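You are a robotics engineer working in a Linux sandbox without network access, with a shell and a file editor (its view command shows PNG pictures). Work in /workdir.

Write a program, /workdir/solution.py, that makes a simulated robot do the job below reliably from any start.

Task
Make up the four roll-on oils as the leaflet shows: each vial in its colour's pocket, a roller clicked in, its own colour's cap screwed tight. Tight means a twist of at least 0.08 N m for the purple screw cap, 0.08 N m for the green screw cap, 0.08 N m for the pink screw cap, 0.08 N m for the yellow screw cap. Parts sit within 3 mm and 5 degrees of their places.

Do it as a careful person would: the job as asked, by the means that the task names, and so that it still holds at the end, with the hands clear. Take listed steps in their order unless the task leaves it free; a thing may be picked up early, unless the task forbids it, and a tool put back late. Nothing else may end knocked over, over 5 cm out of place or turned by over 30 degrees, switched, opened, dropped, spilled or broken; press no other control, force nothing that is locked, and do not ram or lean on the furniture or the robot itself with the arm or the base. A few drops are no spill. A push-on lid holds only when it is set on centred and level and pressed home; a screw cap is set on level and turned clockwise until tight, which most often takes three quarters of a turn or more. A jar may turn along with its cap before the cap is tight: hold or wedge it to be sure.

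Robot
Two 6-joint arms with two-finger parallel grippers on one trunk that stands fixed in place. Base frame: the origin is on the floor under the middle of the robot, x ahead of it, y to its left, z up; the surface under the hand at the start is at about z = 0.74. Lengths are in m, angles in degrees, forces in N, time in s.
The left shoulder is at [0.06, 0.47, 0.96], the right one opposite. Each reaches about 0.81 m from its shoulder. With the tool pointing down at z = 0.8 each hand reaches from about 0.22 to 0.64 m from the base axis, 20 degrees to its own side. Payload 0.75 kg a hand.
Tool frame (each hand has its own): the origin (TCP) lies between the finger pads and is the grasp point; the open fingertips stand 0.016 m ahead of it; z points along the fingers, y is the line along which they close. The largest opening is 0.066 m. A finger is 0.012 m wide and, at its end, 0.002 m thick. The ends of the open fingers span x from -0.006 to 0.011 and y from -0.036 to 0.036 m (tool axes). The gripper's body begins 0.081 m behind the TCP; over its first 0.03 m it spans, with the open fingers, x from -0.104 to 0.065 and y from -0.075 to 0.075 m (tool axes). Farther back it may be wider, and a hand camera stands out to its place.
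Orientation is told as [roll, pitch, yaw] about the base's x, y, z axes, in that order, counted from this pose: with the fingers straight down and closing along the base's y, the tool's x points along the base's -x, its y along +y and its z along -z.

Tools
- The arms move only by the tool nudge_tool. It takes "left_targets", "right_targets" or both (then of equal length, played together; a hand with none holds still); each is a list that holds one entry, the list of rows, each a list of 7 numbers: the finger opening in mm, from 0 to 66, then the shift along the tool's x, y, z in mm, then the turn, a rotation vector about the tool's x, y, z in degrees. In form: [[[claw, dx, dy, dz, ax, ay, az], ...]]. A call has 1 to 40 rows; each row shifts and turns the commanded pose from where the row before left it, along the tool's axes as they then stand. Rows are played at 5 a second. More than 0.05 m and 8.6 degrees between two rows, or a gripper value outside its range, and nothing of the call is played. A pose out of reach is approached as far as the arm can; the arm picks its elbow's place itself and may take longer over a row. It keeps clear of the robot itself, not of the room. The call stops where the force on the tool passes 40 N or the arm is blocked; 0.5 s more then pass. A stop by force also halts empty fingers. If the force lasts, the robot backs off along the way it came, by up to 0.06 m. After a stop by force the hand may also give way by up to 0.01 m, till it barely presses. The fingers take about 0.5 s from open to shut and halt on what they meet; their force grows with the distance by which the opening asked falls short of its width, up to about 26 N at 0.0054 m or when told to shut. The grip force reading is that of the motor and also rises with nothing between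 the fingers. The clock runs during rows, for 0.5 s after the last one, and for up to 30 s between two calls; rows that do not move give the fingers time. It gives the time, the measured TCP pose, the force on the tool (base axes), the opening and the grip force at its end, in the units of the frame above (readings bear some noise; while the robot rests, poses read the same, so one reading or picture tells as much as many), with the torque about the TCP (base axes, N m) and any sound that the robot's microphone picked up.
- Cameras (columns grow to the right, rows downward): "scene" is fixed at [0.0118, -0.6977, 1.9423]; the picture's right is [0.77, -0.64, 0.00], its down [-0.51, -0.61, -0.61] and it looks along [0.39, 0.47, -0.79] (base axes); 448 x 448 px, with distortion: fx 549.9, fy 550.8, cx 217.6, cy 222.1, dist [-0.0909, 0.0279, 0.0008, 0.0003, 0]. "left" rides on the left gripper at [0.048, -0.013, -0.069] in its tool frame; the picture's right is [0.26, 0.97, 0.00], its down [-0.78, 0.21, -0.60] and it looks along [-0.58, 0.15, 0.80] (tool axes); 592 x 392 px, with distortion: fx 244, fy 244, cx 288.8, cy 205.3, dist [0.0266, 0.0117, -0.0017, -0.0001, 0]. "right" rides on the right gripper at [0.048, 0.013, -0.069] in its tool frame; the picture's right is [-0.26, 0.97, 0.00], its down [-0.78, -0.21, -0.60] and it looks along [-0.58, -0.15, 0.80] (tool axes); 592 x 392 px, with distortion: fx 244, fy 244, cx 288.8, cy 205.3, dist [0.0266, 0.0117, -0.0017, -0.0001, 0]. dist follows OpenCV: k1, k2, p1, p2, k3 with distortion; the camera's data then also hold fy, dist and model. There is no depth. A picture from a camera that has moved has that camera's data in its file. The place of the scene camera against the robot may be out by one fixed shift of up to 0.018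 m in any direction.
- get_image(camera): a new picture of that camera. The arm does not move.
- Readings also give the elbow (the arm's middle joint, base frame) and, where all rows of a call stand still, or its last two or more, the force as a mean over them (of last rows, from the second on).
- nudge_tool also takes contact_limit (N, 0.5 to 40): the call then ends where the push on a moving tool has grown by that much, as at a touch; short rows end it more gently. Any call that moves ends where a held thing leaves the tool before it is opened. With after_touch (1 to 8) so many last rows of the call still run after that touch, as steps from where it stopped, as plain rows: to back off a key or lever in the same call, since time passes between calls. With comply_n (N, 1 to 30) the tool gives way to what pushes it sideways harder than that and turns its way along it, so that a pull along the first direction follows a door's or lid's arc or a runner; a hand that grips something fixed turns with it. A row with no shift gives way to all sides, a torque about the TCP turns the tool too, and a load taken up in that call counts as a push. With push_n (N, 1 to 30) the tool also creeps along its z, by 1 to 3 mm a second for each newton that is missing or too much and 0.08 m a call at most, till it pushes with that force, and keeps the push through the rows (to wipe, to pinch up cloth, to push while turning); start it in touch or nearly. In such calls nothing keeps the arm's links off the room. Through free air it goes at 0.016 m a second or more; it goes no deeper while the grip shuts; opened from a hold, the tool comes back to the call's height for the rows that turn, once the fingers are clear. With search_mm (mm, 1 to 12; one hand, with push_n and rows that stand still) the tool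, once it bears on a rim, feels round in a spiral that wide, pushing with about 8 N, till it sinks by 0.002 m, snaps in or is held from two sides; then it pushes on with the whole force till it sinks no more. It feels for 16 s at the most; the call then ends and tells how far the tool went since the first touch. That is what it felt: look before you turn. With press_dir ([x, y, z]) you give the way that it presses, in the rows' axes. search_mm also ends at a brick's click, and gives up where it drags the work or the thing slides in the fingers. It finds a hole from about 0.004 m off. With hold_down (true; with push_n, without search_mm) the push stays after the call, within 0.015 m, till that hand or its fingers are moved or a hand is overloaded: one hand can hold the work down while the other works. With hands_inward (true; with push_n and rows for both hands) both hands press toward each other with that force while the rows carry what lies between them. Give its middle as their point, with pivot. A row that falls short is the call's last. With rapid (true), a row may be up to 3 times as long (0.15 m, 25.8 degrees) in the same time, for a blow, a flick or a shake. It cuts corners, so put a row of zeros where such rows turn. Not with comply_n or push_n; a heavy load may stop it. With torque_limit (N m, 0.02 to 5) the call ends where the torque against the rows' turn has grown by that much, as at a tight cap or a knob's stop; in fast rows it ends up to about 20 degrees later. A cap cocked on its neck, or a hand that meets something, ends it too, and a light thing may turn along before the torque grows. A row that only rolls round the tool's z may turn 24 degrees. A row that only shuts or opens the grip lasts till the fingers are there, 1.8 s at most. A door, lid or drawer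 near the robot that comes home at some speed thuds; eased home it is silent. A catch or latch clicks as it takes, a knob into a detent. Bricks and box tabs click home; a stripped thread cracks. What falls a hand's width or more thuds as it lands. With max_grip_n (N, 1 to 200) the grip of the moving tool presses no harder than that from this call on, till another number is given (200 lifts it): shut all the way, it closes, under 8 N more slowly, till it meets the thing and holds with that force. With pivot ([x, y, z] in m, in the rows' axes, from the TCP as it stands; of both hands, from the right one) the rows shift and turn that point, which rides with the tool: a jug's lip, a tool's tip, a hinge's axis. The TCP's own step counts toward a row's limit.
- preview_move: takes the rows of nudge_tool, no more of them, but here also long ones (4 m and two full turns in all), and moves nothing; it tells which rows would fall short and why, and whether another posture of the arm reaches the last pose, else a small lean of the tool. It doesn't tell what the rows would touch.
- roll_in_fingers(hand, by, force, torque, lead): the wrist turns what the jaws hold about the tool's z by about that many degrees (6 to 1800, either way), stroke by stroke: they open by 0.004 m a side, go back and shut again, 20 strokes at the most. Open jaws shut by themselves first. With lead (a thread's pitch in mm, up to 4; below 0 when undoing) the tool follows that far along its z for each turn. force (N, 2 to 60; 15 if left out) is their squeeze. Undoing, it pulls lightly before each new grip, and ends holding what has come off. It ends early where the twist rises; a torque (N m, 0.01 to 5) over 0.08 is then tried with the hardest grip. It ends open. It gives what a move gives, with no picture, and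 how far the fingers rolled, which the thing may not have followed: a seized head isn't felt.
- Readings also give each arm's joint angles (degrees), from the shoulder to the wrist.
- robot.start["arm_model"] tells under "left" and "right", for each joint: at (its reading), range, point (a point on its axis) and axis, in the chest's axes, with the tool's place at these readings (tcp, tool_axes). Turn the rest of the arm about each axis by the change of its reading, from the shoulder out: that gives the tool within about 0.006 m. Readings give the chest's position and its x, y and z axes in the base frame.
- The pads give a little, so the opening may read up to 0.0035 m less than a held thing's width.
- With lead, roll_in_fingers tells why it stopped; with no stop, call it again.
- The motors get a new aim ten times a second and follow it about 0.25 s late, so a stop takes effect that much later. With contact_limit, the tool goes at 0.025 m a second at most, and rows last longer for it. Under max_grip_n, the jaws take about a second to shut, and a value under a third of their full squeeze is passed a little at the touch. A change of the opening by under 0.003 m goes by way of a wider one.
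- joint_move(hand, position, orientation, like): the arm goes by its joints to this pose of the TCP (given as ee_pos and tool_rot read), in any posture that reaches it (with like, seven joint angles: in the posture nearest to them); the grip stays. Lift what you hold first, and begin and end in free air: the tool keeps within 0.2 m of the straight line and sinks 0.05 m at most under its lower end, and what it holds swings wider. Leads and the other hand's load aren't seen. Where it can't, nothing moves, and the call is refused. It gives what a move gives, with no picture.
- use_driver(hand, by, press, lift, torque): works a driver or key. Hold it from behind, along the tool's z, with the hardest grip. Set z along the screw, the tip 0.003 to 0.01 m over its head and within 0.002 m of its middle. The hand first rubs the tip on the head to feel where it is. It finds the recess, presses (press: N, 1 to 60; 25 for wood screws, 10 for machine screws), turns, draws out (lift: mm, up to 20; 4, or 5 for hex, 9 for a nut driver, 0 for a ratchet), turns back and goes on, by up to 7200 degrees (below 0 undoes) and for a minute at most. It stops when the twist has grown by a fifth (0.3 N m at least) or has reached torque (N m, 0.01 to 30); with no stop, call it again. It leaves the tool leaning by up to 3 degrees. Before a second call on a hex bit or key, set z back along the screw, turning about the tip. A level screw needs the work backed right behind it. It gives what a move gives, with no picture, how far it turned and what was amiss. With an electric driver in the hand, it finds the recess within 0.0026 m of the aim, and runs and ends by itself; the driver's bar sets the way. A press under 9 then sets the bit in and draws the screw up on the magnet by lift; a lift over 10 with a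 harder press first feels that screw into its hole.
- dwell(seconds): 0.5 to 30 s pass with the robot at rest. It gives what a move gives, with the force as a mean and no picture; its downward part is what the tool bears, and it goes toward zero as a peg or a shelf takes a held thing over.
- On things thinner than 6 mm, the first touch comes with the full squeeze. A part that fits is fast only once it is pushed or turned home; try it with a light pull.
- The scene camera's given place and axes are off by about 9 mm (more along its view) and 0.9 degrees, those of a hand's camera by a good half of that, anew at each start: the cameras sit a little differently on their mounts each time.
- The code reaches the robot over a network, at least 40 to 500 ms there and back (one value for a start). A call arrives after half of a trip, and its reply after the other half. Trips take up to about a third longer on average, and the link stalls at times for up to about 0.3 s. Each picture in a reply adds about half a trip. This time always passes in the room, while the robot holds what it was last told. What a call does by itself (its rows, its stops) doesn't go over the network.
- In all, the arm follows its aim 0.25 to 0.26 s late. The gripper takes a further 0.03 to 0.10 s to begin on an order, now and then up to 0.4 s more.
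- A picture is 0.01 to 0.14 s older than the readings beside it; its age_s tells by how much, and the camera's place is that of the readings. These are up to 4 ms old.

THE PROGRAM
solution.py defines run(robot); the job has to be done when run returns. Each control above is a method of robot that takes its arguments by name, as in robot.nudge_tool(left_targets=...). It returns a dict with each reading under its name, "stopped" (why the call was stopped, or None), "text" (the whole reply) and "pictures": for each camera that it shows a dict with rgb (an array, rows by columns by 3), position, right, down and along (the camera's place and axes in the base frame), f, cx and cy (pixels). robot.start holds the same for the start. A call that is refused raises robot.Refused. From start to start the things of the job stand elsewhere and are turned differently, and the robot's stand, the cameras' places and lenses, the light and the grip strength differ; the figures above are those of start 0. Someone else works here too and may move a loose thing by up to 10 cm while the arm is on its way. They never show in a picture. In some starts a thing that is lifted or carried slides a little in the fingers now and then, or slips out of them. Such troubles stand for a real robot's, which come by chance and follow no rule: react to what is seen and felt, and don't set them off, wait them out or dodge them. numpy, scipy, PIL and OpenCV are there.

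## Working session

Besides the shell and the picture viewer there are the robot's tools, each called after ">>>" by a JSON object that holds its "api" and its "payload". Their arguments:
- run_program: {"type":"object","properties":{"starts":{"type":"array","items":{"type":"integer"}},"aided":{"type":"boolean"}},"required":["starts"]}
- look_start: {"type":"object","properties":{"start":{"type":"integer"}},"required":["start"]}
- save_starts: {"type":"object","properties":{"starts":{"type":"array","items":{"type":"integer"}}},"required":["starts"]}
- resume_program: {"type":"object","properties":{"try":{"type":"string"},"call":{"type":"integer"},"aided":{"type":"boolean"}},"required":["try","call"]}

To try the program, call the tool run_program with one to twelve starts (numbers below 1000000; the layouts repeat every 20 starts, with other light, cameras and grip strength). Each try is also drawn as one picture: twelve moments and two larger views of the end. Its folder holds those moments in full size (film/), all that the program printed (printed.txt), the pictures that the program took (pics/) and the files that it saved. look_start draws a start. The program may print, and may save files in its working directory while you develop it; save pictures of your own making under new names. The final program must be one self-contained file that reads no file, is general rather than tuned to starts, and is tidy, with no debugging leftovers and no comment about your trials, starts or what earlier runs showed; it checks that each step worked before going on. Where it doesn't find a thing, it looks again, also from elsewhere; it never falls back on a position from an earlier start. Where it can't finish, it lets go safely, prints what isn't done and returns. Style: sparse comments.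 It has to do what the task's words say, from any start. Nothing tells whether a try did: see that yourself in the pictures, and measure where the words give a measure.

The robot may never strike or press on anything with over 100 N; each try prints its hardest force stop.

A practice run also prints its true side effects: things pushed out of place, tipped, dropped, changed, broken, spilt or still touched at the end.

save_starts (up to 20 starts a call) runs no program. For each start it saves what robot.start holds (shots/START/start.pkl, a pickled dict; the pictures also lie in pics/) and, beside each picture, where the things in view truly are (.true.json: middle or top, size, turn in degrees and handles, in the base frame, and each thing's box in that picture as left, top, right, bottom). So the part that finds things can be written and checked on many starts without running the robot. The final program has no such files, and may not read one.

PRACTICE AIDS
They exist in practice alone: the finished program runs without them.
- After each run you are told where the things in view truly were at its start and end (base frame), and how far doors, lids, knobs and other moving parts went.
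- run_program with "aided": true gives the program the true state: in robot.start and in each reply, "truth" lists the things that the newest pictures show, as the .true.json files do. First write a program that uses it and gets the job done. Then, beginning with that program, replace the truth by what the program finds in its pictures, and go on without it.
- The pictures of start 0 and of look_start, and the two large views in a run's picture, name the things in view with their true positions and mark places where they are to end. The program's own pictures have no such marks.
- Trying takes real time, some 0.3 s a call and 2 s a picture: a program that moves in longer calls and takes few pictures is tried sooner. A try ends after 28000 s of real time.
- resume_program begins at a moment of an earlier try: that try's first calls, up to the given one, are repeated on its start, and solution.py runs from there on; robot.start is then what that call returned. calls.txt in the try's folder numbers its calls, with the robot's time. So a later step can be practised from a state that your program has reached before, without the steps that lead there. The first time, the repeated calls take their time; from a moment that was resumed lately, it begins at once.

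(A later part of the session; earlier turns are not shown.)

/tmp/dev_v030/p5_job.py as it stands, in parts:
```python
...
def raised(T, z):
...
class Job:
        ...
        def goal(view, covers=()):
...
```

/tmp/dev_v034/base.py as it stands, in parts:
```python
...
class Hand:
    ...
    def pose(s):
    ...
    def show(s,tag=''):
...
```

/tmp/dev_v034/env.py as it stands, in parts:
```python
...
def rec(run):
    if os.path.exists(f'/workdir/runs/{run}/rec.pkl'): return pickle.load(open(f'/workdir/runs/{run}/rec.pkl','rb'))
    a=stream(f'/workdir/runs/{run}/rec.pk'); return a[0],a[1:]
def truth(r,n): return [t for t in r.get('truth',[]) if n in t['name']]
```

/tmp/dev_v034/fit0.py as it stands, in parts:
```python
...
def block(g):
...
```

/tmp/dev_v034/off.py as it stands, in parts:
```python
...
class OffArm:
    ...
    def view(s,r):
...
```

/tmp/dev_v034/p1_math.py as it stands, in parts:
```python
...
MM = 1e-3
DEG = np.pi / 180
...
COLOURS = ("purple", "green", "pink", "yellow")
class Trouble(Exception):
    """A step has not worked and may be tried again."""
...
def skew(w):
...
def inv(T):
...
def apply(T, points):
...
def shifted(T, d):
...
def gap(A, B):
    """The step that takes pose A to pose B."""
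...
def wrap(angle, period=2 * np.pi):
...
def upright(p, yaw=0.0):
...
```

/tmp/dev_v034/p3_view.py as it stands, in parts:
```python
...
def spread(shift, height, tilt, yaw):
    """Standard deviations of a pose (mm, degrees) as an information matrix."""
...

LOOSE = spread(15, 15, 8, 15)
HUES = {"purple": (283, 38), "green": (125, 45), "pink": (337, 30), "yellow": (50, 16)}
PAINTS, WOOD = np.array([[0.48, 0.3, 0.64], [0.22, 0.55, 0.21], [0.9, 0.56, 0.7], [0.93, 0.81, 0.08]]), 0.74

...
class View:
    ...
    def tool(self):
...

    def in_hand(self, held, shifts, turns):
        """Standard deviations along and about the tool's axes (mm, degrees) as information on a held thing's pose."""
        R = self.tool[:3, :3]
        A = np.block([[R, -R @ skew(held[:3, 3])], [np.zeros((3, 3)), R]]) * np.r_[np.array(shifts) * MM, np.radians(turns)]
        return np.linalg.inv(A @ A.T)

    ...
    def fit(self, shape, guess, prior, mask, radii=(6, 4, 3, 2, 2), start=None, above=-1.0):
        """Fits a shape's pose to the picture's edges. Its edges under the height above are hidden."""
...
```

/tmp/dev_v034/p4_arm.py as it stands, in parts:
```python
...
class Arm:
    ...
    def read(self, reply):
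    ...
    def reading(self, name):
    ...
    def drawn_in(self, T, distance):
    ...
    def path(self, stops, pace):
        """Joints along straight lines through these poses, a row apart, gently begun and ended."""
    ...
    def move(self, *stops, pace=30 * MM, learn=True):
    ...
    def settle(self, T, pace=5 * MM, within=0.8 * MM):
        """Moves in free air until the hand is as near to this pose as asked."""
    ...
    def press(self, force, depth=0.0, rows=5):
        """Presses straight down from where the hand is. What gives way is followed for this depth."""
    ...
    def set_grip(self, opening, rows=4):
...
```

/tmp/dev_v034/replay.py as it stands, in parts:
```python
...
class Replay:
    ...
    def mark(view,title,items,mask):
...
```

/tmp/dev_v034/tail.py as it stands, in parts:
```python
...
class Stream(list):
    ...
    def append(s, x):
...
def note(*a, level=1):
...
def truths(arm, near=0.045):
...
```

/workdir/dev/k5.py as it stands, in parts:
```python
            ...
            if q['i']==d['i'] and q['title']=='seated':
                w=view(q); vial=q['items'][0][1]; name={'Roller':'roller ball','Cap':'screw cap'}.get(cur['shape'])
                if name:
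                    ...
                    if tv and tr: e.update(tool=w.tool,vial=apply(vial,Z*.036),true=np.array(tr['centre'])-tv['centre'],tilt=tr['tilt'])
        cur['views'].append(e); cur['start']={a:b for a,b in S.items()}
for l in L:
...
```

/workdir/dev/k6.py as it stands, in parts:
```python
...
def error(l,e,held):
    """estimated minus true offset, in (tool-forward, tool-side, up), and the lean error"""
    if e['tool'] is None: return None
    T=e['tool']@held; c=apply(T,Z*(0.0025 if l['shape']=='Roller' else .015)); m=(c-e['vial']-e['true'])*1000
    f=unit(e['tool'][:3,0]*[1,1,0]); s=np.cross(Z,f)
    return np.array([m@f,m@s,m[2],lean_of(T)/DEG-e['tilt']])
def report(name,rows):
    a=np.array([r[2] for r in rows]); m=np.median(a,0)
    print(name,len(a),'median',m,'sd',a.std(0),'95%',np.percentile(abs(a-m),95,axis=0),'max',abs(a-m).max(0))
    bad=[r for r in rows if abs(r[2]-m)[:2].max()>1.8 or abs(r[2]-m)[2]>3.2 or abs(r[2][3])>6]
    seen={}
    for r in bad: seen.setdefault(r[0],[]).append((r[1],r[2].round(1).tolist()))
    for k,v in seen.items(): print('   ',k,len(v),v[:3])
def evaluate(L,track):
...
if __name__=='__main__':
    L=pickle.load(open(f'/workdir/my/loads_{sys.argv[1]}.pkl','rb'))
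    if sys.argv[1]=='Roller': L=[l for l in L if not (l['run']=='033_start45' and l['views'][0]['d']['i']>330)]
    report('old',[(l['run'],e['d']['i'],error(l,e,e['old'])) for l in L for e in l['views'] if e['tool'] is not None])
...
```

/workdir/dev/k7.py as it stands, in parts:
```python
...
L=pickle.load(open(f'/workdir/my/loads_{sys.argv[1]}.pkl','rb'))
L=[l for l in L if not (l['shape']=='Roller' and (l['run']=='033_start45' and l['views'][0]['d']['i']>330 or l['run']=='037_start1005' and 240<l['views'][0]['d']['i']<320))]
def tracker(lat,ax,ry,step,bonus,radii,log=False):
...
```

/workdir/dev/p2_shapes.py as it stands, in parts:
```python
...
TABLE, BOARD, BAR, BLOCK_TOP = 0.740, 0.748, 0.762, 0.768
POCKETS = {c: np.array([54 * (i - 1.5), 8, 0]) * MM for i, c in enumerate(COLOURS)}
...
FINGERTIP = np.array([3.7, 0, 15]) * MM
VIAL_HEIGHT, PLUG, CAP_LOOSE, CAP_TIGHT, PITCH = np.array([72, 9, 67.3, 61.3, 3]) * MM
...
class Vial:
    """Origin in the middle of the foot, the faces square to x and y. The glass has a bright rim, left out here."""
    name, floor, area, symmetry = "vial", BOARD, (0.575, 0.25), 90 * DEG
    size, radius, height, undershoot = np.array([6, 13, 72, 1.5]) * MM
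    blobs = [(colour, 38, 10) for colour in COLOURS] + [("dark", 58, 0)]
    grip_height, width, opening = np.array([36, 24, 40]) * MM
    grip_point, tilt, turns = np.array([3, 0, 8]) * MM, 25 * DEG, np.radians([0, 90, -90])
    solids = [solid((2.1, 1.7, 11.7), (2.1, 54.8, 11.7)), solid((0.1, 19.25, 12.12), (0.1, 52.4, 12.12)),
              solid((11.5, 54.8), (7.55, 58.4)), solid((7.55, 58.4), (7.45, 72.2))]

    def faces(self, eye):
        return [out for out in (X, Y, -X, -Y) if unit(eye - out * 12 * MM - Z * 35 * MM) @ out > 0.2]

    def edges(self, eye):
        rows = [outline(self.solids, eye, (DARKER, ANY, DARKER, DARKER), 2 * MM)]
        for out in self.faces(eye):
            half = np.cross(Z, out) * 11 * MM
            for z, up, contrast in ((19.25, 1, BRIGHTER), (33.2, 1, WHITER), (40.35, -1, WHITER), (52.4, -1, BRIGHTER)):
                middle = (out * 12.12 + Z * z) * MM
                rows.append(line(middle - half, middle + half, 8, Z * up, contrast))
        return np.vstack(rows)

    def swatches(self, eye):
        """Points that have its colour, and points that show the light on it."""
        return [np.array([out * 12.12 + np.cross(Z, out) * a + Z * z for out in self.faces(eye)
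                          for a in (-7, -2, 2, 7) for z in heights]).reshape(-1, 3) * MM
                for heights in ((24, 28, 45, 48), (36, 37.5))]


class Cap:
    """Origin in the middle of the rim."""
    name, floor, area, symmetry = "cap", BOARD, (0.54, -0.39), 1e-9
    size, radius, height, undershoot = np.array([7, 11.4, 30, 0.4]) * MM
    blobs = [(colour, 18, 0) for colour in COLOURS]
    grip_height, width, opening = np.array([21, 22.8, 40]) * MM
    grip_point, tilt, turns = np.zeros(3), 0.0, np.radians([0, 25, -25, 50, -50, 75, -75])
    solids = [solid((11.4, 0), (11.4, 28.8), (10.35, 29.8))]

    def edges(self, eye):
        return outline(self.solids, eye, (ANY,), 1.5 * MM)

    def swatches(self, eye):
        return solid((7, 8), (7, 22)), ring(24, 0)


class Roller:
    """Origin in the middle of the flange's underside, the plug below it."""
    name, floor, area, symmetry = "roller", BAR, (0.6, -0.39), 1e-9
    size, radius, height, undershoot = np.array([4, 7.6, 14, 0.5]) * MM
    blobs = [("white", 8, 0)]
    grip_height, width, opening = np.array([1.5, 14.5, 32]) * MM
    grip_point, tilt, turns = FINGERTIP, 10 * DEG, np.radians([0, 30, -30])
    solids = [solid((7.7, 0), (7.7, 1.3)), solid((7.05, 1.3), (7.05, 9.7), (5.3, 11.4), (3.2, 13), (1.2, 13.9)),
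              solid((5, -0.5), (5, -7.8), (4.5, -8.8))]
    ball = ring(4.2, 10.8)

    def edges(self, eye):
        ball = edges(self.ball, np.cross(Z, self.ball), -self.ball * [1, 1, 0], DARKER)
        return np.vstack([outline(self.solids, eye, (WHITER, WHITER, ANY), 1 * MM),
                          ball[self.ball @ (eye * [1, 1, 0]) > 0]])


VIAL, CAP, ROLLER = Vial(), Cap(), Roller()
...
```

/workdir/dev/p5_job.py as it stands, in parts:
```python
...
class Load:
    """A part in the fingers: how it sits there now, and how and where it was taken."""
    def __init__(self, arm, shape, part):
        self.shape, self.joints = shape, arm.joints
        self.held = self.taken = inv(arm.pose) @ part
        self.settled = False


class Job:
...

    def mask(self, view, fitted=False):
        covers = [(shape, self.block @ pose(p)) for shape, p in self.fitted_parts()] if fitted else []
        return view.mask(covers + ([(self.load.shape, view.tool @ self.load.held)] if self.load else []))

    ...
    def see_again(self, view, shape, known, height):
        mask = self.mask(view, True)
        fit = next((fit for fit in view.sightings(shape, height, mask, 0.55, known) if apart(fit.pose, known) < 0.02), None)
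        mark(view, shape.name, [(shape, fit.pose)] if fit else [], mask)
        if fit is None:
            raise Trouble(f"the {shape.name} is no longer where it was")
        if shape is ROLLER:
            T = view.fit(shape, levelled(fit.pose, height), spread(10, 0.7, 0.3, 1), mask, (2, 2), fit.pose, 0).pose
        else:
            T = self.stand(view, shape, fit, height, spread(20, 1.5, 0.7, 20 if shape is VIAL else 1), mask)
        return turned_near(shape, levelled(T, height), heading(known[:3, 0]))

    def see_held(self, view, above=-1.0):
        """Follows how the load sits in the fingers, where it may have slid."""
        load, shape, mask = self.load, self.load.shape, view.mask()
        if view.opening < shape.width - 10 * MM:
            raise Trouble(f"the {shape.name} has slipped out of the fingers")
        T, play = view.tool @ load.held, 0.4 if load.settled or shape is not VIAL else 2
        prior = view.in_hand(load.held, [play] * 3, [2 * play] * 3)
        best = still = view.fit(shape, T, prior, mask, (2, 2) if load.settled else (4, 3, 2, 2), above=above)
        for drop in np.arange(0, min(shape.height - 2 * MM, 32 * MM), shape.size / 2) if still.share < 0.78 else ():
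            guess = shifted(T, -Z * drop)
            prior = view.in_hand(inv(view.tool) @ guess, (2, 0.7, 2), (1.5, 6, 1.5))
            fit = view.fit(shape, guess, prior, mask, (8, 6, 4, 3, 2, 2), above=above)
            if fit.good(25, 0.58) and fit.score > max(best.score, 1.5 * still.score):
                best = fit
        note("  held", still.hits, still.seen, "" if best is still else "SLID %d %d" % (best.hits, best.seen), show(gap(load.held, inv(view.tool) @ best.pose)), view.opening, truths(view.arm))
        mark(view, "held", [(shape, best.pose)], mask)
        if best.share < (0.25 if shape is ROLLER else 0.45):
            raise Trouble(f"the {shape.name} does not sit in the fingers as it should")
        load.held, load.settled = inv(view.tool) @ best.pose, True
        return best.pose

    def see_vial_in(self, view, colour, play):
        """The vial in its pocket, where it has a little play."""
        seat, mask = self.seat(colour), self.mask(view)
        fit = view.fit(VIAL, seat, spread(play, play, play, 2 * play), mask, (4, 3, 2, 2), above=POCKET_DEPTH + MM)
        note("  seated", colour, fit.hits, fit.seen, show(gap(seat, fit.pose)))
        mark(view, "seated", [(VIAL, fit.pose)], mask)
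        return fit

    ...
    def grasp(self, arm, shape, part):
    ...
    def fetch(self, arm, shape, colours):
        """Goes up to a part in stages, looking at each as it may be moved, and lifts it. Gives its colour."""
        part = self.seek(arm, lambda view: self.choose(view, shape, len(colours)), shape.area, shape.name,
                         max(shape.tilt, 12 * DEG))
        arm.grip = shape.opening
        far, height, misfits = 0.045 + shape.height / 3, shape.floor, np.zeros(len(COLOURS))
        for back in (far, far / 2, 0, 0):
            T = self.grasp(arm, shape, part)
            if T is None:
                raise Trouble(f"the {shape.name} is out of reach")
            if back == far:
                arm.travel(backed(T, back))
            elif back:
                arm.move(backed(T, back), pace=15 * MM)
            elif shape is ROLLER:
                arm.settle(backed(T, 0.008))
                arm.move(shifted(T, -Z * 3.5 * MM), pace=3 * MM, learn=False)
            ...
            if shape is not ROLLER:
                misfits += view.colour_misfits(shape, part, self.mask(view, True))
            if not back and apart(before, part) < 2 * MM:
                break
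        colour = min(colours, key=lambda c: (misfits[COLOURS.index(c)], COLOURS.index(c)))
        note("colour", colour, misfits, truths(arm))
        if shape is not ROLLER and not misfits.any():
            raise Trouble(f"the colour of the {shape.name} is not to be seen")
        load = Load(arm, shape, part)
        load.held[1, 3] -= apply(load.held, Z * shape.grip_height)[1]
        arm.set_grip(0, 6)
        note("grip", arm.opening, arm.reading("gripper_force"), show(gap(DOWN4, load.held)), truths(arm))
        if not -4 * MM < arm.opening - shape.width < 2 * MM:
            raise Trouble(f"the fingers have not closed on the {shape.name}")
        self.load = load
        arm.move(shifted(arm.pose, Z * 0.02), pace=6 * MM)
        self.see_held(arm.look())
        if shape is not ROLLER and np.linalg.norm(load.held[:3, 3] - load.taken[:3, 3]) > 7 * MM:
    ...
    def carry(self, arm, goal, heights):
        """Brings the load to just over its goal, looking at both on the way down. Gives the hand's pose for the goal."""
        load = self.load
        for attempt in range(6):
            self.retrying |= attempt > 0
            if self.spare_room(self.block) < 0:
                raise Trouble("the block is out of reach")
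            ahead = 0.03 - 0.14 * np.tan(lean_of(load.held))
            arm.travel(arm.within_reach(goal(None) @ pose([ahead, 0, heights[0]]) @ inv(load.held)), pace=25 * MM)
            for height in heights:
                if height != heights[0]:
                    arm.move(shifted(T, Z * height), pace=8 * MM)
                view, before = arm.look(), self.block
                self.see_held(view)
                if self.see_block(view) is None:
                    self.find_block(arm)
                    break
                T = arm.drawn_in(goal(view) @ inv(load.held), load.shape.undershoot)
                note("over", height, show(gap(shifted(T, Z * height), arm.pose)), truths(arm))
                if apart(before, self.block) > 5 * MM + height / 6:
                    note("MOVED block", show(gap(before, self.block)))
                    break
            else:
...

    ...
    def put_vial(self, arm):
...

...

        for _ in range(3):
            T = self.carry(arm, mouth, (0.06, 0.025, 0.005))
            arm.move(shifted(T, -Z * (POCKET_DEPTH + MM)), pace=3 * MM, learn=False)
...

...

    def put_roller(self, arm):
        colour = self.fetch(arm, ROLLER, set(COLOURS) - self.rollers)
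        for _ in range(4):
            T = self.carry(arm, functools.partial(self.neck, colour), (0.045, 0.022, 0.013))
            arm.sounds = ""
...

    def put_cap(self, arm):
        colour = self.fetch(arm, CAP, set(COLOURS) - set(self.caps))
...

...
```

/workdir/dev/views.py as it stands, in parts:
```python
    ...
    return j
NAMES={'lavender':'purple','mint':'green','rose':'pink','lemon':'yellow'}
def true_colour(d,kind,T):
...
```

```bash
cd /workdir/dev; python3 - <<'EOF'
s=open('p5_job.py').read()
def rep(a,b,cnt=1):
    global s
    assert s.count(a)==cnt,(a,s.count(a)); s=s.replace(a,b)
a=s.index("    def see_held("); b=s.index("    def see_vial_in(")
s=s[:a]+'''    def see_held(self, view, above=-1.0):
        """Follows how the load sits in the fingers, where it may have slid down."""
        load, shape, mask = self.load, self.load.shape, view.mask()
        if view.opening < shape.width - 10 * MM:
            raise Trouble(f"the {shape.name} has slipped out of the fingers")
        last, fits = view.tool @ load.held, []
        highest = last if shape is VIAL else view.tool @ load.taken
        guesses = [shifted(highest, -Z * drop) for drop in np.arange(0, shape.height / 2, 0.4 * shape.size)]
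        for guess in sorted(guesses, key=lambda T: abs(T[2, 3] - last[2, 3])):
            fits.append(view.fit(shape, guess, view.in_hand(shape, guess), mask, shape.radii, above=above))
            if fits[-1].share > 0.82:
                break
        best = max(fits, key=lambda fit: fit.score * (1.25 if abs(fit.pose[2, 3] - last[2, 3]) < 1.5 * MM else 1))
        note("  held", best.hits, best.seen, "SLID" if abs(best.pose[2, 3] - last[2, 3]) > 1.5 * MM else "", show(gap(load.taken, inv(view.tool) @ best.pose)), view.opening, truths(view.arm))
        mark(view, "held", [(shape, best.pose)], mask)
        if best.share < (0.3 if shape is ROLLER else 0.42):
            raise Trouble(f"the {shape.name} does not sit in the fingers as it should")
        load.held = inv(view.tool) @ best.pose
        return best.pose

'''+s[b:]
rep("""        self.held = self.taken = inv(arm.pose) @ part
        self.settled = False
""","""        self.held = self.taken = inv(arm.pose) @ part
""")
open('p5_job.py','w').write(s)
s=open('p3_view.py').read()
a=s.index("    def in_hand("); b=s.index("    def mask(")
s=s[:a]+'''    def in_hand(self, shape, T):
        """The play of a held part along and about the tool's axes, as information on its pose."""
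        R, lever = self.tool[:3, :3], T[:3, 3] - apply(self.tool, shape.grip_point)
        A = np.block([[R, -skew(lever) @ R], [np.zeros((3, 3)), R]]) * shape.play * np.repeat([MM, DEG], 3)
        return np.linalg.inv(A @ A.T)

'''+s[b:]
open('p3_view.py','w').write(s)
s=open('p2_shapes.py').read()
rep("""    grip_point, tilt, turns = np.array([3, 0, 8]) * MM, 25 * DEG, np.radians([0, 90, -90])
""","""    grip_point, tilt, turns = np.array([3, 0, 8]) * MM, 25 * DEG, np.radians([0, 90, -90])
    play, radii = (0.7, 0.5, 1, 1.2, 2, 1.5), (6, 4, 3, 2, 2)
""")
rep("""    grip_point, tilt, turns = np.zeros(3), 0.0, np.radians([0, 25, -25, 50, -50, 75, -75])
""","""    grip_point, tilt, turns = np.zeros(3), 0.0, np.radians([0, 25, -25, 50, -50, 75, -75])
    play, radii = (0.5, 0.3, 1, 1, 1.5, 1), (3, 2, 2)
""")
rep("""    grip_point, tilt, turns = FINGERTIP, 10 * DEG, np.radians([0, 30, -30])
""","""    grip_point, tilt, turns = FINGERTIP, 10 * DEG, np.radians([0, 30, -30])
    play, radii = (0.3, 0.3, 0.6, 1, 1.3, 1), (3, 2, 2)
""")
open('p2_shapes.py','w').write(s)
EOF
cat > k8.py <<'EOF'
from k6 import *
L=pickle.load(open(f'/workdir/my/loads_{sys.argv[1]}.pkl','rb'))
L=[l for l in L if not (l['shape']=='Roller' and (l['run']=='033_start45' and l['views'][0]['d']['i']>330 or l['run']=='037_start1005' and 240<l['views'][0]['d']['i']<320))]
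def track(j,v):
    T=v.tool@j.load.held
    j.see_held(v,17*MM if j.load.shape is VIAL and T[2,3]<BLOCK_TOP-1*MM and np.linalg.norm(T[:2,3])<.5 else -1)
rows=evaluate(L,track)
if rows: report(sys.argv[1],rows)
else:
    g=[(l['run'],e['d']['i'],show(gap(e['old'],e['new'])),show(gap(l['taken'],e['new'])),k,len(l['views'])) for l in L for k,e in enumerate(l['views'])]
    A=np.array([x[2] for x in g]); print('vs old: sd',A.std(0),'95',np.percentile(abs(A),95,axis=0),'max',abs(A).max(0))
    for x in [x for x in g if abs(x[2][:3]).max()>1.0][:14]: print('   ',*x)
EOF
python3 k8.py Vial | cut -c1-190 & python3 k8.py Cap | cut -c1-170; wait; python3 k8.py Roller | cut -c1-170
```

```text
Cap 249 median [ 0.06 -0.08  0.63 -0.02] sd [0.57 0.62 0.6  0.63] 95% [1.11 1.17 1.05 1.06] max [1.6  2.22 3.19 1.9 ]
    037_start1046 1 [(297, [0.3, -2.0, 0.9, 0.1])]
    037_start1051 1 [(530, [1.1, -2.3, 3.2, 0.3])]
vs old: sd [0.15 0.21 0.34 0.31 0.35 0.34] 95 [0.14 0.4  1.02 0.64 0.84 0.75] max [2.24 1.69 2.12 2.01 3.24 2.79]
    032_start49 109 [ 0.1   0.16  1.04  0.16  1.03 -0.38] [ 4.34  1.54 -2.74 -2.3   9.56 -1.06] 11 13
    032_start49 112 [ 1.46 -0.14 -1.14 -0.34  3.24 -1.37] [ 5.87  2.16 -5.49 -4.03 12.63 -1.68] 12 13
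    032_start51 95 [ 0.16  0.84  1.27 -0.84  1.05 -1.08] [ 0.05  1.72  2.24 -1.49  0.95 -0.98] 4 5
    032_start51 155 [-0.01 -0.1   1.42  0.2   0.82 -0.68] [-0.17  0.19  1.95  0.5   0.74  0.19] 3 13
    032_start51 162 [-0.   -1.11  0.1   0.88  0.07 -0.62] [ 0.67 -0.49  0.07  0.66  1.58 -0.5 ] 4 13
    032_start51 166 [ 0.25 -1.11 -0.28  1.26  0.16  0.6 ] [ 1.12 -0.51 -0.28  0.73  1.98 -0.18] 6 13
    032_start51 179 [ 0.06 -0.    1.28  0.17  1.   -0.33] [ 3.12 -0.32 -0.65  0.89  6.13 -0.11] 10 13
    032_start51 222 [-0.04  0.36  1.29 -0.56  0.56 -1.22] [ 1.02  1.16  5.41 -0.99  0.34 -0.69] 3 5
    032_start51 229 [ 0.05  1.13  1.48 -1.09  0.91 -1.38] [ 1.04  2.19  5.65 -1.87  0.63 -1.1 ] 4 5
    032_start52 174 [ 0.04  0.01  1.15  0.21  1.23 -0.19] [ 3.15 -0.57 -0.66  1.4   6.4   0.03] 5 13
    032_start52 176 [ 0.06  0.1   1.53  0.39  1.71 -0.13] [ 3.16 -0.51 -0.33  1.61  6.78  0.13] 6 13
    032_start58 161 [ 0.03  0.77  1.43 -0.65  1.2  -1.03] [-0.26  0.88  2.31 -0.83  0.73 -1.22] 4 5
    033_start48 101 [-0.14  0.45  1.18 -0.1   0.92 -0.16] [-0.06  0.5   1.21 -0.22  0.88 -0.47] 1 5
    033_start48 103 [-0.07  0.6   1.79 -0.35  1.63 -0.62] [-0.01  0.72  1.87 -0.41  1.63 -0.58] 2 5
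Roller 313 median [-0.18  0.06  0.12  0.25] sd [0.72 0.66 0.78 1.47] 95% [1.41 1.24 1.51 2.84] max [2.22 2.05 3.51 8.4 ]
    031_start41 1 [(230, [0.7, 1.9, 0.4, 0.9])]
    032_start51 1 [(285, [-0.4, 2.0, 0.6, -0.3])]
    032_start56 1 [(350, [-2.1, -0.6, -1.8, 2.3])]
    037_start1002 2 [(229, [-2.4, 0.3, -1.8, -1.5]), (233, [-2.0, 1.1, -1.3, -3.8])]
    037_start1005 3 [(351, [0.2, -0.1, -1.2, -6.5]), (353, [-0.2, -0.5, -3.4, -2.9]), (355, [-1.0, -0.3, -2.5, 8.7])]
    037_start1009 2 [(164, [2.0, 0.9, -0.0, -0.1]), (219, [-0.0, 1.9, -0.3, 0.8])]
    037_start1020 2 [(269, [-2.0, 0.3, -0.1, -1.1]), (271, [-2.0, -0.0, 0.1, -1.8])]
    037_start1039 1 [(228, [-1.2, 2.1, -1.3, 0.8])]
    037_start1044 1 [(259, [1.8, -0.0, 2.4, -1.4])]
```

```bash
cd /workdir/dev; sed -i 's/play, radii = (0.7, 0.5, 1, 1.2, 2, 1.5), (6, 4, 3, 2, 2)/play, radii = (0.5, 0.4, 0.5, 0.8, 1.5, 1), (6, 4, 3, 2, 2)/' p2_shapes.py; python3 k8.py Vial | cut -c1-190; grep -h 'held.*SLID.*oil' ../runs/03[1237]*/notes.txt | grep -v roller | grep -v screw | cut -c1-130 | head -12
```

```text
vs old: sd [0.13 0.17 0.36 0.23 0.38 0.21] 95 [0.14 0.3  1.01 0.5  0.86 0.51] max [1.85 1.56 2.09 1.84 3.18 0.99]
    032_start49 112 [ 1.5  -0.39 -1.22  0.5   3.18 -0.5 ] [ 5.91  1.91 -5.57 -3.26 12.55 -0.75] 12 13
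    032_start51 162 [-0.03 -1.06  0.06  0.76 -0.02 -0.69] [ 0.65 -0.44  0.03  0.54  1.49 -0.57] 4 13
    032_start51 166 [ 0.25 -1.11 -0.28  1.25  0.15  0.59] [ 1.12 -0.51 -0.28  0.72  1.98 -0.19] 6 13
    032_start51 220 [-0.06 -0.27 -1.87 -0.36 -1.19 -0.77] [ 1.15 -0.05  2.09  0.09 -1.3   0.33] 2 5
    032_start52 174 [ 0.04  0.05  1.43  0.32  1.47 -0.12] [ 3.15 -0.53 -0.37  1.51  6.65  0.11] 5 13
    032_start52 176 [ 0.06  0.12  1.82  0.47  1.98 -0.18] [ 3.16 -0.48 -0.05  1.69  7.04  0.08] 6 13
    032_start52 178 [0.28 0.26 1.76 0.63 2.29 0.18] [ 2.99 -0.29  0.15  1.79  6.99  0.47] 7 13
    032_start52 183 [0.44 0.44 1.59 1.11 2.65 0.85] [ 6.44  0.11 -3.41  1.82 13.66  0.82] 8 13
    032_start54 56 [ 0.03  0.2   1.02 -0.04  0.83  0.09] [-0.34  0.22  0.9   0.16  0.71  0.47] 2 5
    033_start48 101 [-0.14  0.6   1.18 -0.53  0.9  -0.6 ] [-0.05  0.65  1.21 -0.65  0.86 -0.91] 1 5
    033_start48 105 [-0.07  0.3   1.19 -0.02  1.03 -0.51] [-0.25  0.53  1.49 -0.32  0.87 -0.62] 3 5
    033_start48 127 [-0.01  0.6   1.12 -0.48  1.   -0.48] [-0.61  0.53  1.27 -0.31  0.97 -0.44] 1 5
    033_start48 131 [-0.07  0.13  1.11 -0.02  0.98 -0.56] [-0.71  0.32  1.44 -0.15  1.05 -0.69] 3 5
    033_start52 142 [-0.01  0.18  1.12  0.33  0.86  0.22] [-0.54  0.45  1.74  0.57  0.73  0.89] 3 5
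   57   held 45 116 SLID 101 113 [ 1.06 -0.07  3.07 -0.1  -1.77 -0.31] 0.0231 mint oil[549, 300, 802]/-89/2
   59   held 36 106 SLID 74 105 [1.1  0.15 2.78 0.12 0.06 0.95] 0.0231 mint oil[347, -44, 860]/-153/0
   77   held 32 62 SLID 53 67 [ 2.67 -0.07 -2.22  0.14  5.5  -0.51] 0.0227 mint oil[356, -51, 802]/-163/4
   89   held 21 67 SLID 48 67 [ 2.48  0.08 -3.11 -0.65  5.53 -0.64] 0.023 mint oil[356, -52, 803]/-163/5
  172   held 34 69 SLID 49 70 [ 3.09 -0.07 -2.4   0.25  5.28 -0.35] 0.0232 rose oil[304, -67, 802]/-163/4
  183   held 34 71 SLID 48 70 [ 3.3   0.21 -3.39 -0.39  6.31 -0.33] 0.0232 rose oil[305, -67, 803]/-163/6
  195   held 17 68 SLID 45 69 [ 3.    0.28 -3.52 -0.38  7.02  0.02] 0.0232 rose oil[304, -68, 803]/-163/7
  125   held 42 113 SLID 102 114 [ 0.6   0.11  3.32 -0.39 -1.42 -0.61] 0.023 mint oil[369, -21, 859]/-169/1
   95   held 36 74 SLID 73 85 [ 2.32  0.04 -1.8  -0.15  4.42 -0.29] 0.023 mint oil[360, -79, 805]/-153/3
   67   held 40 108 SLID 81 105 [ 0.08  0.23  6.35 -0.83 -3.82 -0.98] 0.0229 mint oil[339, -47, 857]/-149/3
   60   held 56 116 SLID 82 115 [ 0.32 -0.03  1.28  0.04 -0.35 -0.16] 0.0233 mint oil[359, -79, 807]/-152/0
   59   held 44 105 SLID 74 106 [ 0.27  0.6   2.35 -1.21 -0.69 -1.3 ] 0.023 mint oil[354, -79, 804]/-153/0
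```

```bash
cd /workdir/dev; python3 - <<'EOF'
s=open('k5.py').read()
s=s.replace("""        cur['views'].append(e)""","""            if q['i']==d['i'] and q['title']=='block' and cur['shape']=='Vial':
                w=view(q); B=q['items'][0][1]; tb=truth(r,'block'); tr=min(truth(r,'vial'),key=lambda t:np.linalg.norm(t['centre']-(w.tool@cur['next'])[:3,3]-Z*.036),default=None)
                if tb and tr: e.update(tool=w.tool,vial=apply(B,-Z*.014),true=np.array(tr['centre'])-tb[0]['centre'],tilt=tr['tilt'])
        cur['views'].append(e)""")
open('k5.py','w').write(s)
s=open('k6.py').read()
s=s.replace("(0.0025 if l['shape']=='Roller' else .015)","{'Roller':.0025,'Cap':.015,'Vial':.036}[l['shape']]")
s=s.replace("    for k,v in seen.items(): print","    for k,v in list(seen.items())[:int(os.environ.get('N',9))]: print")
open('k6.py','w').write(s)
EOF
python3 k5.py; N=0 python3 k6.py Vial; for p in '0.5, 0.4, 0.5, 0.8, 1.5, 1' '0.7, 0.5, 1, 1.2, 2, 1.5' '0.3, 0.3, 0.6, 0.6, 1, 1'; do sed -i "s/play, radii = (.*), (6, 4, 3, 2, 2)/play, radii = ($p), (6, 4, 3, 2, 2)/" p2_shapes.py; N=0 python3 k8.py Vial; done
```

```text
Vial 98 530
Cap 93 342
Roller 105 459
old 324 median [-0.35 -0.02 -0.26  0.19] sd [1.26 0.58 0.52 0.5 ] 95% [2.69 1.06 0.87 1.03] max [3.75 1.63 2.84 2.27]
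taken 324 median [-0.22  0.05 -0.05  0.32] sd [1.21 0.56 1.21 1.74] 95% [2.47 1.02 2.82 3.48] max [ 3.6   1.6   6.35 11.66]
Vial 324 median [-0.43 -0.01 -0.3   0.23] sd [1.3  0.58 0.57 0.56] 95% [2.54 1.06 1.18 1.09] max [3.83 1.61 2.03 2.21]
Vial 324 median [-0.41 -0.02 -0.29  0.23] sd [1.27 0.59 0.57 0.52] 95% [2.49 1.07 1.11 1.06] max [4.01 1.76 2.28 1.97]
Vial 324 median [-0.36 -0.   -0.29  0.2 ] sd [1.24 0.58 0.47 0.47] 95% [2.61 1.07 0.87 1.01] max [3.74 1.6  1.47 1.3 ]
```

```bash
cd /workdir/dev; sed -i '/    play, radii = /d' p2_shapes.py; python3 - <<'EOF'
s=open('p3_view.py').read()
s=s.replace("* shape.play * np.repeat([MM, DEG], 3)","* PLAY_IN_HAND")
s=s.replace("LOOSE = spread(15, 15, 8, 15)\n","LOOSE = spread(15, 15, 8, 15)\nPLAY_IN_HAND = np.array([0.35 * MM, 0.3 * MM, 0.6 * MM, 0.7 * DEG, 1.1 * DEG, DEG])\n")
open('p3_view.py','w').write(s)
s=open('p5_job.py').read()
s=s.replace("mask, shape.radii, above=above))","mask, radii, above=above))")
s=s.replace("""        highest = last if shape is VIAL else view.tool @ load.taken
""","""        highest, radii = (last, (6, 4, 3, 2, 2)) if shape is VIAL else (view.tool @ load.taken, (3, 2, 2))
""")
open('p5_job.py','w').write(s)
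EOF
N=0 python3 k8.py Vial & N=0 python3 k8.py Cap; wait; python3 k8.py Roller | cut -c1-150
```

```text
Cap 249 median [ 0.04 -0.08  0.63 -0.09] sd [0.58 0.63 0.62 0.65] 95% [1.1  1.16 1.16 1.17] max [1.73 2.22 3.2  1.91]
Vial 324 median [-0.4  -0.01 -0.3   0.21] sd [1.25 0.58 0.5  0.49] 95% [2.56 1.06 0.94 1.04] max [3.79 1.58 1.49 1.39]
Roller 313 median [-0.17  0.05  0.15  0.09] sd [0.72 0.66 0.77 1.39] 95% [1.37 1.26 1.45 2.61] max [2.26 2.04 3.66 8.7 ]
    031_start41 1 [(230, [0.8, 1.9, 0.5, 0.7])]
    032_start51 1 [(285, [-0.4, 1.9, 0.6, -0.8])]
    032_start56 1 [(350, [-2.0, -0.6, -1.8, 2.0])]
    033_start56 1 [(216, [1.6, 1.2, 1.1, 1.2])]
    037_start1002 1 [(229, [-2.3, 0.2, -1.7, -1.7])]
    037_start1005 3 [(351, [0.2, -0.1, -1.1, -6.8]), (353, [-0.2, -0.5, -3.5, -3.0]), (355, [-0.6, -0.3, -2.0, 8.8])]
    037_start1009 2 [(164, [2.1, 0.7, 0.1, -0.4]), (219, [0.0, 1.9, -0.2, 1.0])]
    037_start1020 1 [(271, [-2.0, -0.0, 0.1, -1.7])]
    037_start1039 1 [(228, [-1.2, 2.1, -1.3, 0.8])]
```

```bash
cd /workdir/dev; python3 - <<'EOF'
s=open('p5_job.py').read()
def rep(a,b,cnt=1):
    global s
    assert s.count(a)==cnt,(a,s.count(a)); s=s.replace(a,b)
a=s.index("    def put_roller("); b=s.index("    def put_cap(")
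s=s[:a]+'''    def click(self, arm, rim):
        """Presses the roller in, harder each time, and lets go when it has clicked. Tells whether it stays so."""
        for force in (8, 14, 20, 26, 20, 26):
            if arm.pose[2, 3] > rim:
                break
            arm.press(force)
            note("press", force, 1000 * (arm.pose[2, 3] - rim), arm.reading("mean force"), truths(arm))
            if "snap" in arm.sounds:
                arm.press(3)
                arm.set_grip(arm.opening + 14 * MM)
                if "pop" not in arm.sounds.split("snap")[-1]:
                    return True
                note("RETRY pop")
                arm.sounds = ""
                arm.set_grip(0)
        return False

    def put_roller(self, arm):
        colour = self.fetch(arm, ROLLER, set(COLOURS) - self.rollers)
        for _ in range(6):
            T = self.carry(arm, functools.partial(self.neck, colour), (0.045, 0.022, 0.013))
            arm.sounds = ""
            arm.move(shifted(T, Z * 2 * MM), pace=2 * MM, learn=False)
            note("in", show(gap(T, arm.pose)), arm.reading("contact_force"), truths(arm))
            if self.click(arm, T[2, 3] + 6.5 * MM):
                break
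            note("RETRY roller")
        else:
            raise Trouble(f"the roller does not click into the {colour} vial")
        self.rollers.add(colour)
        self.load = None
        arm.move(shifted(arm.pose, Z * 0.025), pace=8 * MM, learn=False)

'''+s[b:]
rep("""        load = self.load
        for attempt in range(6):
""","""        load = self.load
        aside = np.r_[self.chance.uniform(-0.7, 0.7, 2) * MM * min(load.misses, 2), 0]
        load.misses += 1
        for attempt in range(6):
""")
rep("T = arm.drawn_in(goal(view) @ inv(load.held), load.shape.undershoot)","T = arm.drawn_in(shifted(goal(view), aside) @ inv(load.held), load.shape.undershoot)")
rep("""        self.held = self.taken = inv(arm.pose) @ part
""","""        self.held = self.taken = inv(arm.pose) @ part
        self.misses = 0
""")
rep("""        if shape is ROLLER:
            T = view.fit(shape, levelled""","""        if shape is ROLLER:
            height += PLUG * (fit.pose[2, 3] > height + PLUG / 2)
            T = view.fit(shape, levelled""")
rep("""            T = self.grasp(arm, shape, part)
            if T is None:""","""            T = self.grasp(arm, shape, raised(part, height))
            if T is None:""")
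rep("""        load = Load(arm, shape, part)
""","""        if part[2, 3] > height + PLUG / 2:
            note("RETRY on plug")
            arm.settle(shifted(arm.pose, Z * (PLUG + MM)))
        load = Load(arm, shape, part)
""")
rep("""        for _ in range(3):
            T = self.carry(arm, mouth""","""        for _ in range(4):
            T = self.carry(arm, mouth""")
open('p5_job.py','w').write(s)
EOF
cd ..; python3 dev/build.py; rm -rf /tmp/dev_v038; cp -r dev /tmp/dev_v038; cat > dev/ends.py <<'EOF'
"""Judges each run from the last true pose seen of every part."""
from env import *
NAMES={'lavender':'purple','mint':'green','rose':'pink','lemon':'yellow'}
for run in sorted(glob.glob('/workdir/runs/'+sys.argv[1])):
    S,R=rec(os.path.basename(run)); last={}; rollers={}; sounds=[]
    for n,kw,r in R:
        if r.get('heard'): sounds.append(str(r['heard']))
        for t in r.get('truth',[]):
            if t['name']=='roller ball':
                for c,k in NAMES.items():
                    v=last.get(c+' oil vial')
                    if v and np.linalg.norm(np.subtract(t['centre'],v['centre'])[:2])<.006: rollers[k]=t['centre'][2]-v['centre'][2]
            else: last[t['name']]=t
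    b=last['slate filling block']; B=upright(b['centre'],b['yaw']*DEG); out=[]
    for c,k in NAMES.items():
        v,cap=last[c+' oil vial'],last[k+' screw cap']; p=apply(inv(B),v['centre'])
        out.append('%s d%.1f y%d t%d r%.0f c%.0f'%(k[:2],1000*np.linalg.norm((p-POCKETS[k])[:2]),wrap(v['yaw']-b['yaw'],90),v['tilt'],1000*rollers.get(k,0),1000*(cap['centre'][2]-v['centre'][2])))
    txt=open(run+'/notes.txt').read()
    print(os.path.basename(run)[4:],'|'.join(out),{x:sounds.count(x) for x in set(sounds)},'T',txt.count('TROUBLE'),'R',txt.count('RETRY'))
EOF
cd dev; python3 ends.py '037*'
```

```text
1501 lines
start1002 pu d0.6 y-2 t0 r39 c40|gr d0.4 y-2 t0 r39 c40|pi d0.7 y-2 t0 r39 c40|ye d1.1 y0 t0 r39 c40 {'snap': 4} T 0 R 0
start1005 pu d0.6 y0 t0 r40 c-25|gr d0.6 y0 t0 r39 c-25|pi d0.8 y0 t0 r39 c-25|ye d1.2 y0 t0 r0 c-25 {'snap': 3, 'pop': 1} T 6 R 9
start1009 pu d0.7 y0 t0 r39 c40|gr d1.0 y-1 t0 r39 c40|pi d0.3 y-2 t0 r39 c40|ye d1.2 y0 t0 r39 c40 {'snap': 4} T 1 R 0
start1010 pu d0.4 y-1 t0 r39 c40|gr d0.3 y0 t0 r39 c40|pi d0.6 y-2 t0 r39 c40|ye d0.5 y-2 t0 r39 c40 {'snap': 4} T 0 R 0
start1020 pu d0.8 y0 t0 r39 c40|gr d0.4 y-1 t0 r39 c40|pi d0.7 y-1 t0 r39 c40|ye d0.2 y-1 t0 r39 c40 {'snap': 4} T 0 R 0
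start1038 pu d0.4 y-1 t0 r39 c40|gr d0.3 y-1 t0 r39 c40|pi d0.3 y-1 t0 r39 c40|ye d1.0 y-1 t0 r39 c40 {'snap': 4} T 0 R 0
start1039 pu d0.8 y-1 t0 r39 c40|gr d0.9 y-1 t0 r39 c40|pi d0.4 y-1 t0 r39 c40|ye d0.5 y-1 t0 r39 c40 {'snap': 4} T 1 R 0
start1044 pu d1.0 y0 t0 r39 c40|gr d1.3 y0 t0 r39 c40|pi d0.2 y-1 t0 r39 c40|ye d0.5 y-1 t0 r39 c40 {'snap': 4} T 0 R 0
start1046 pu d0.2 y-1 t0 r39 c40|gr d0.2 y-1 t0 r39 c40|pi d0.4 y0 t0 r39 c40|ye d0.5 y-1 t0 r39 c40 {'snap': 4} T 1 R 0
start1051 pu d0.4 y-1 t0 r39 c40|gr d0.3 y-2 t0 r40 c40|pi d0.6 y-1 t0 r39 c40|ye d1.0 y0 t0 r39 c40 {'snap': 4, 'pop': 1} T 1 R 4
```

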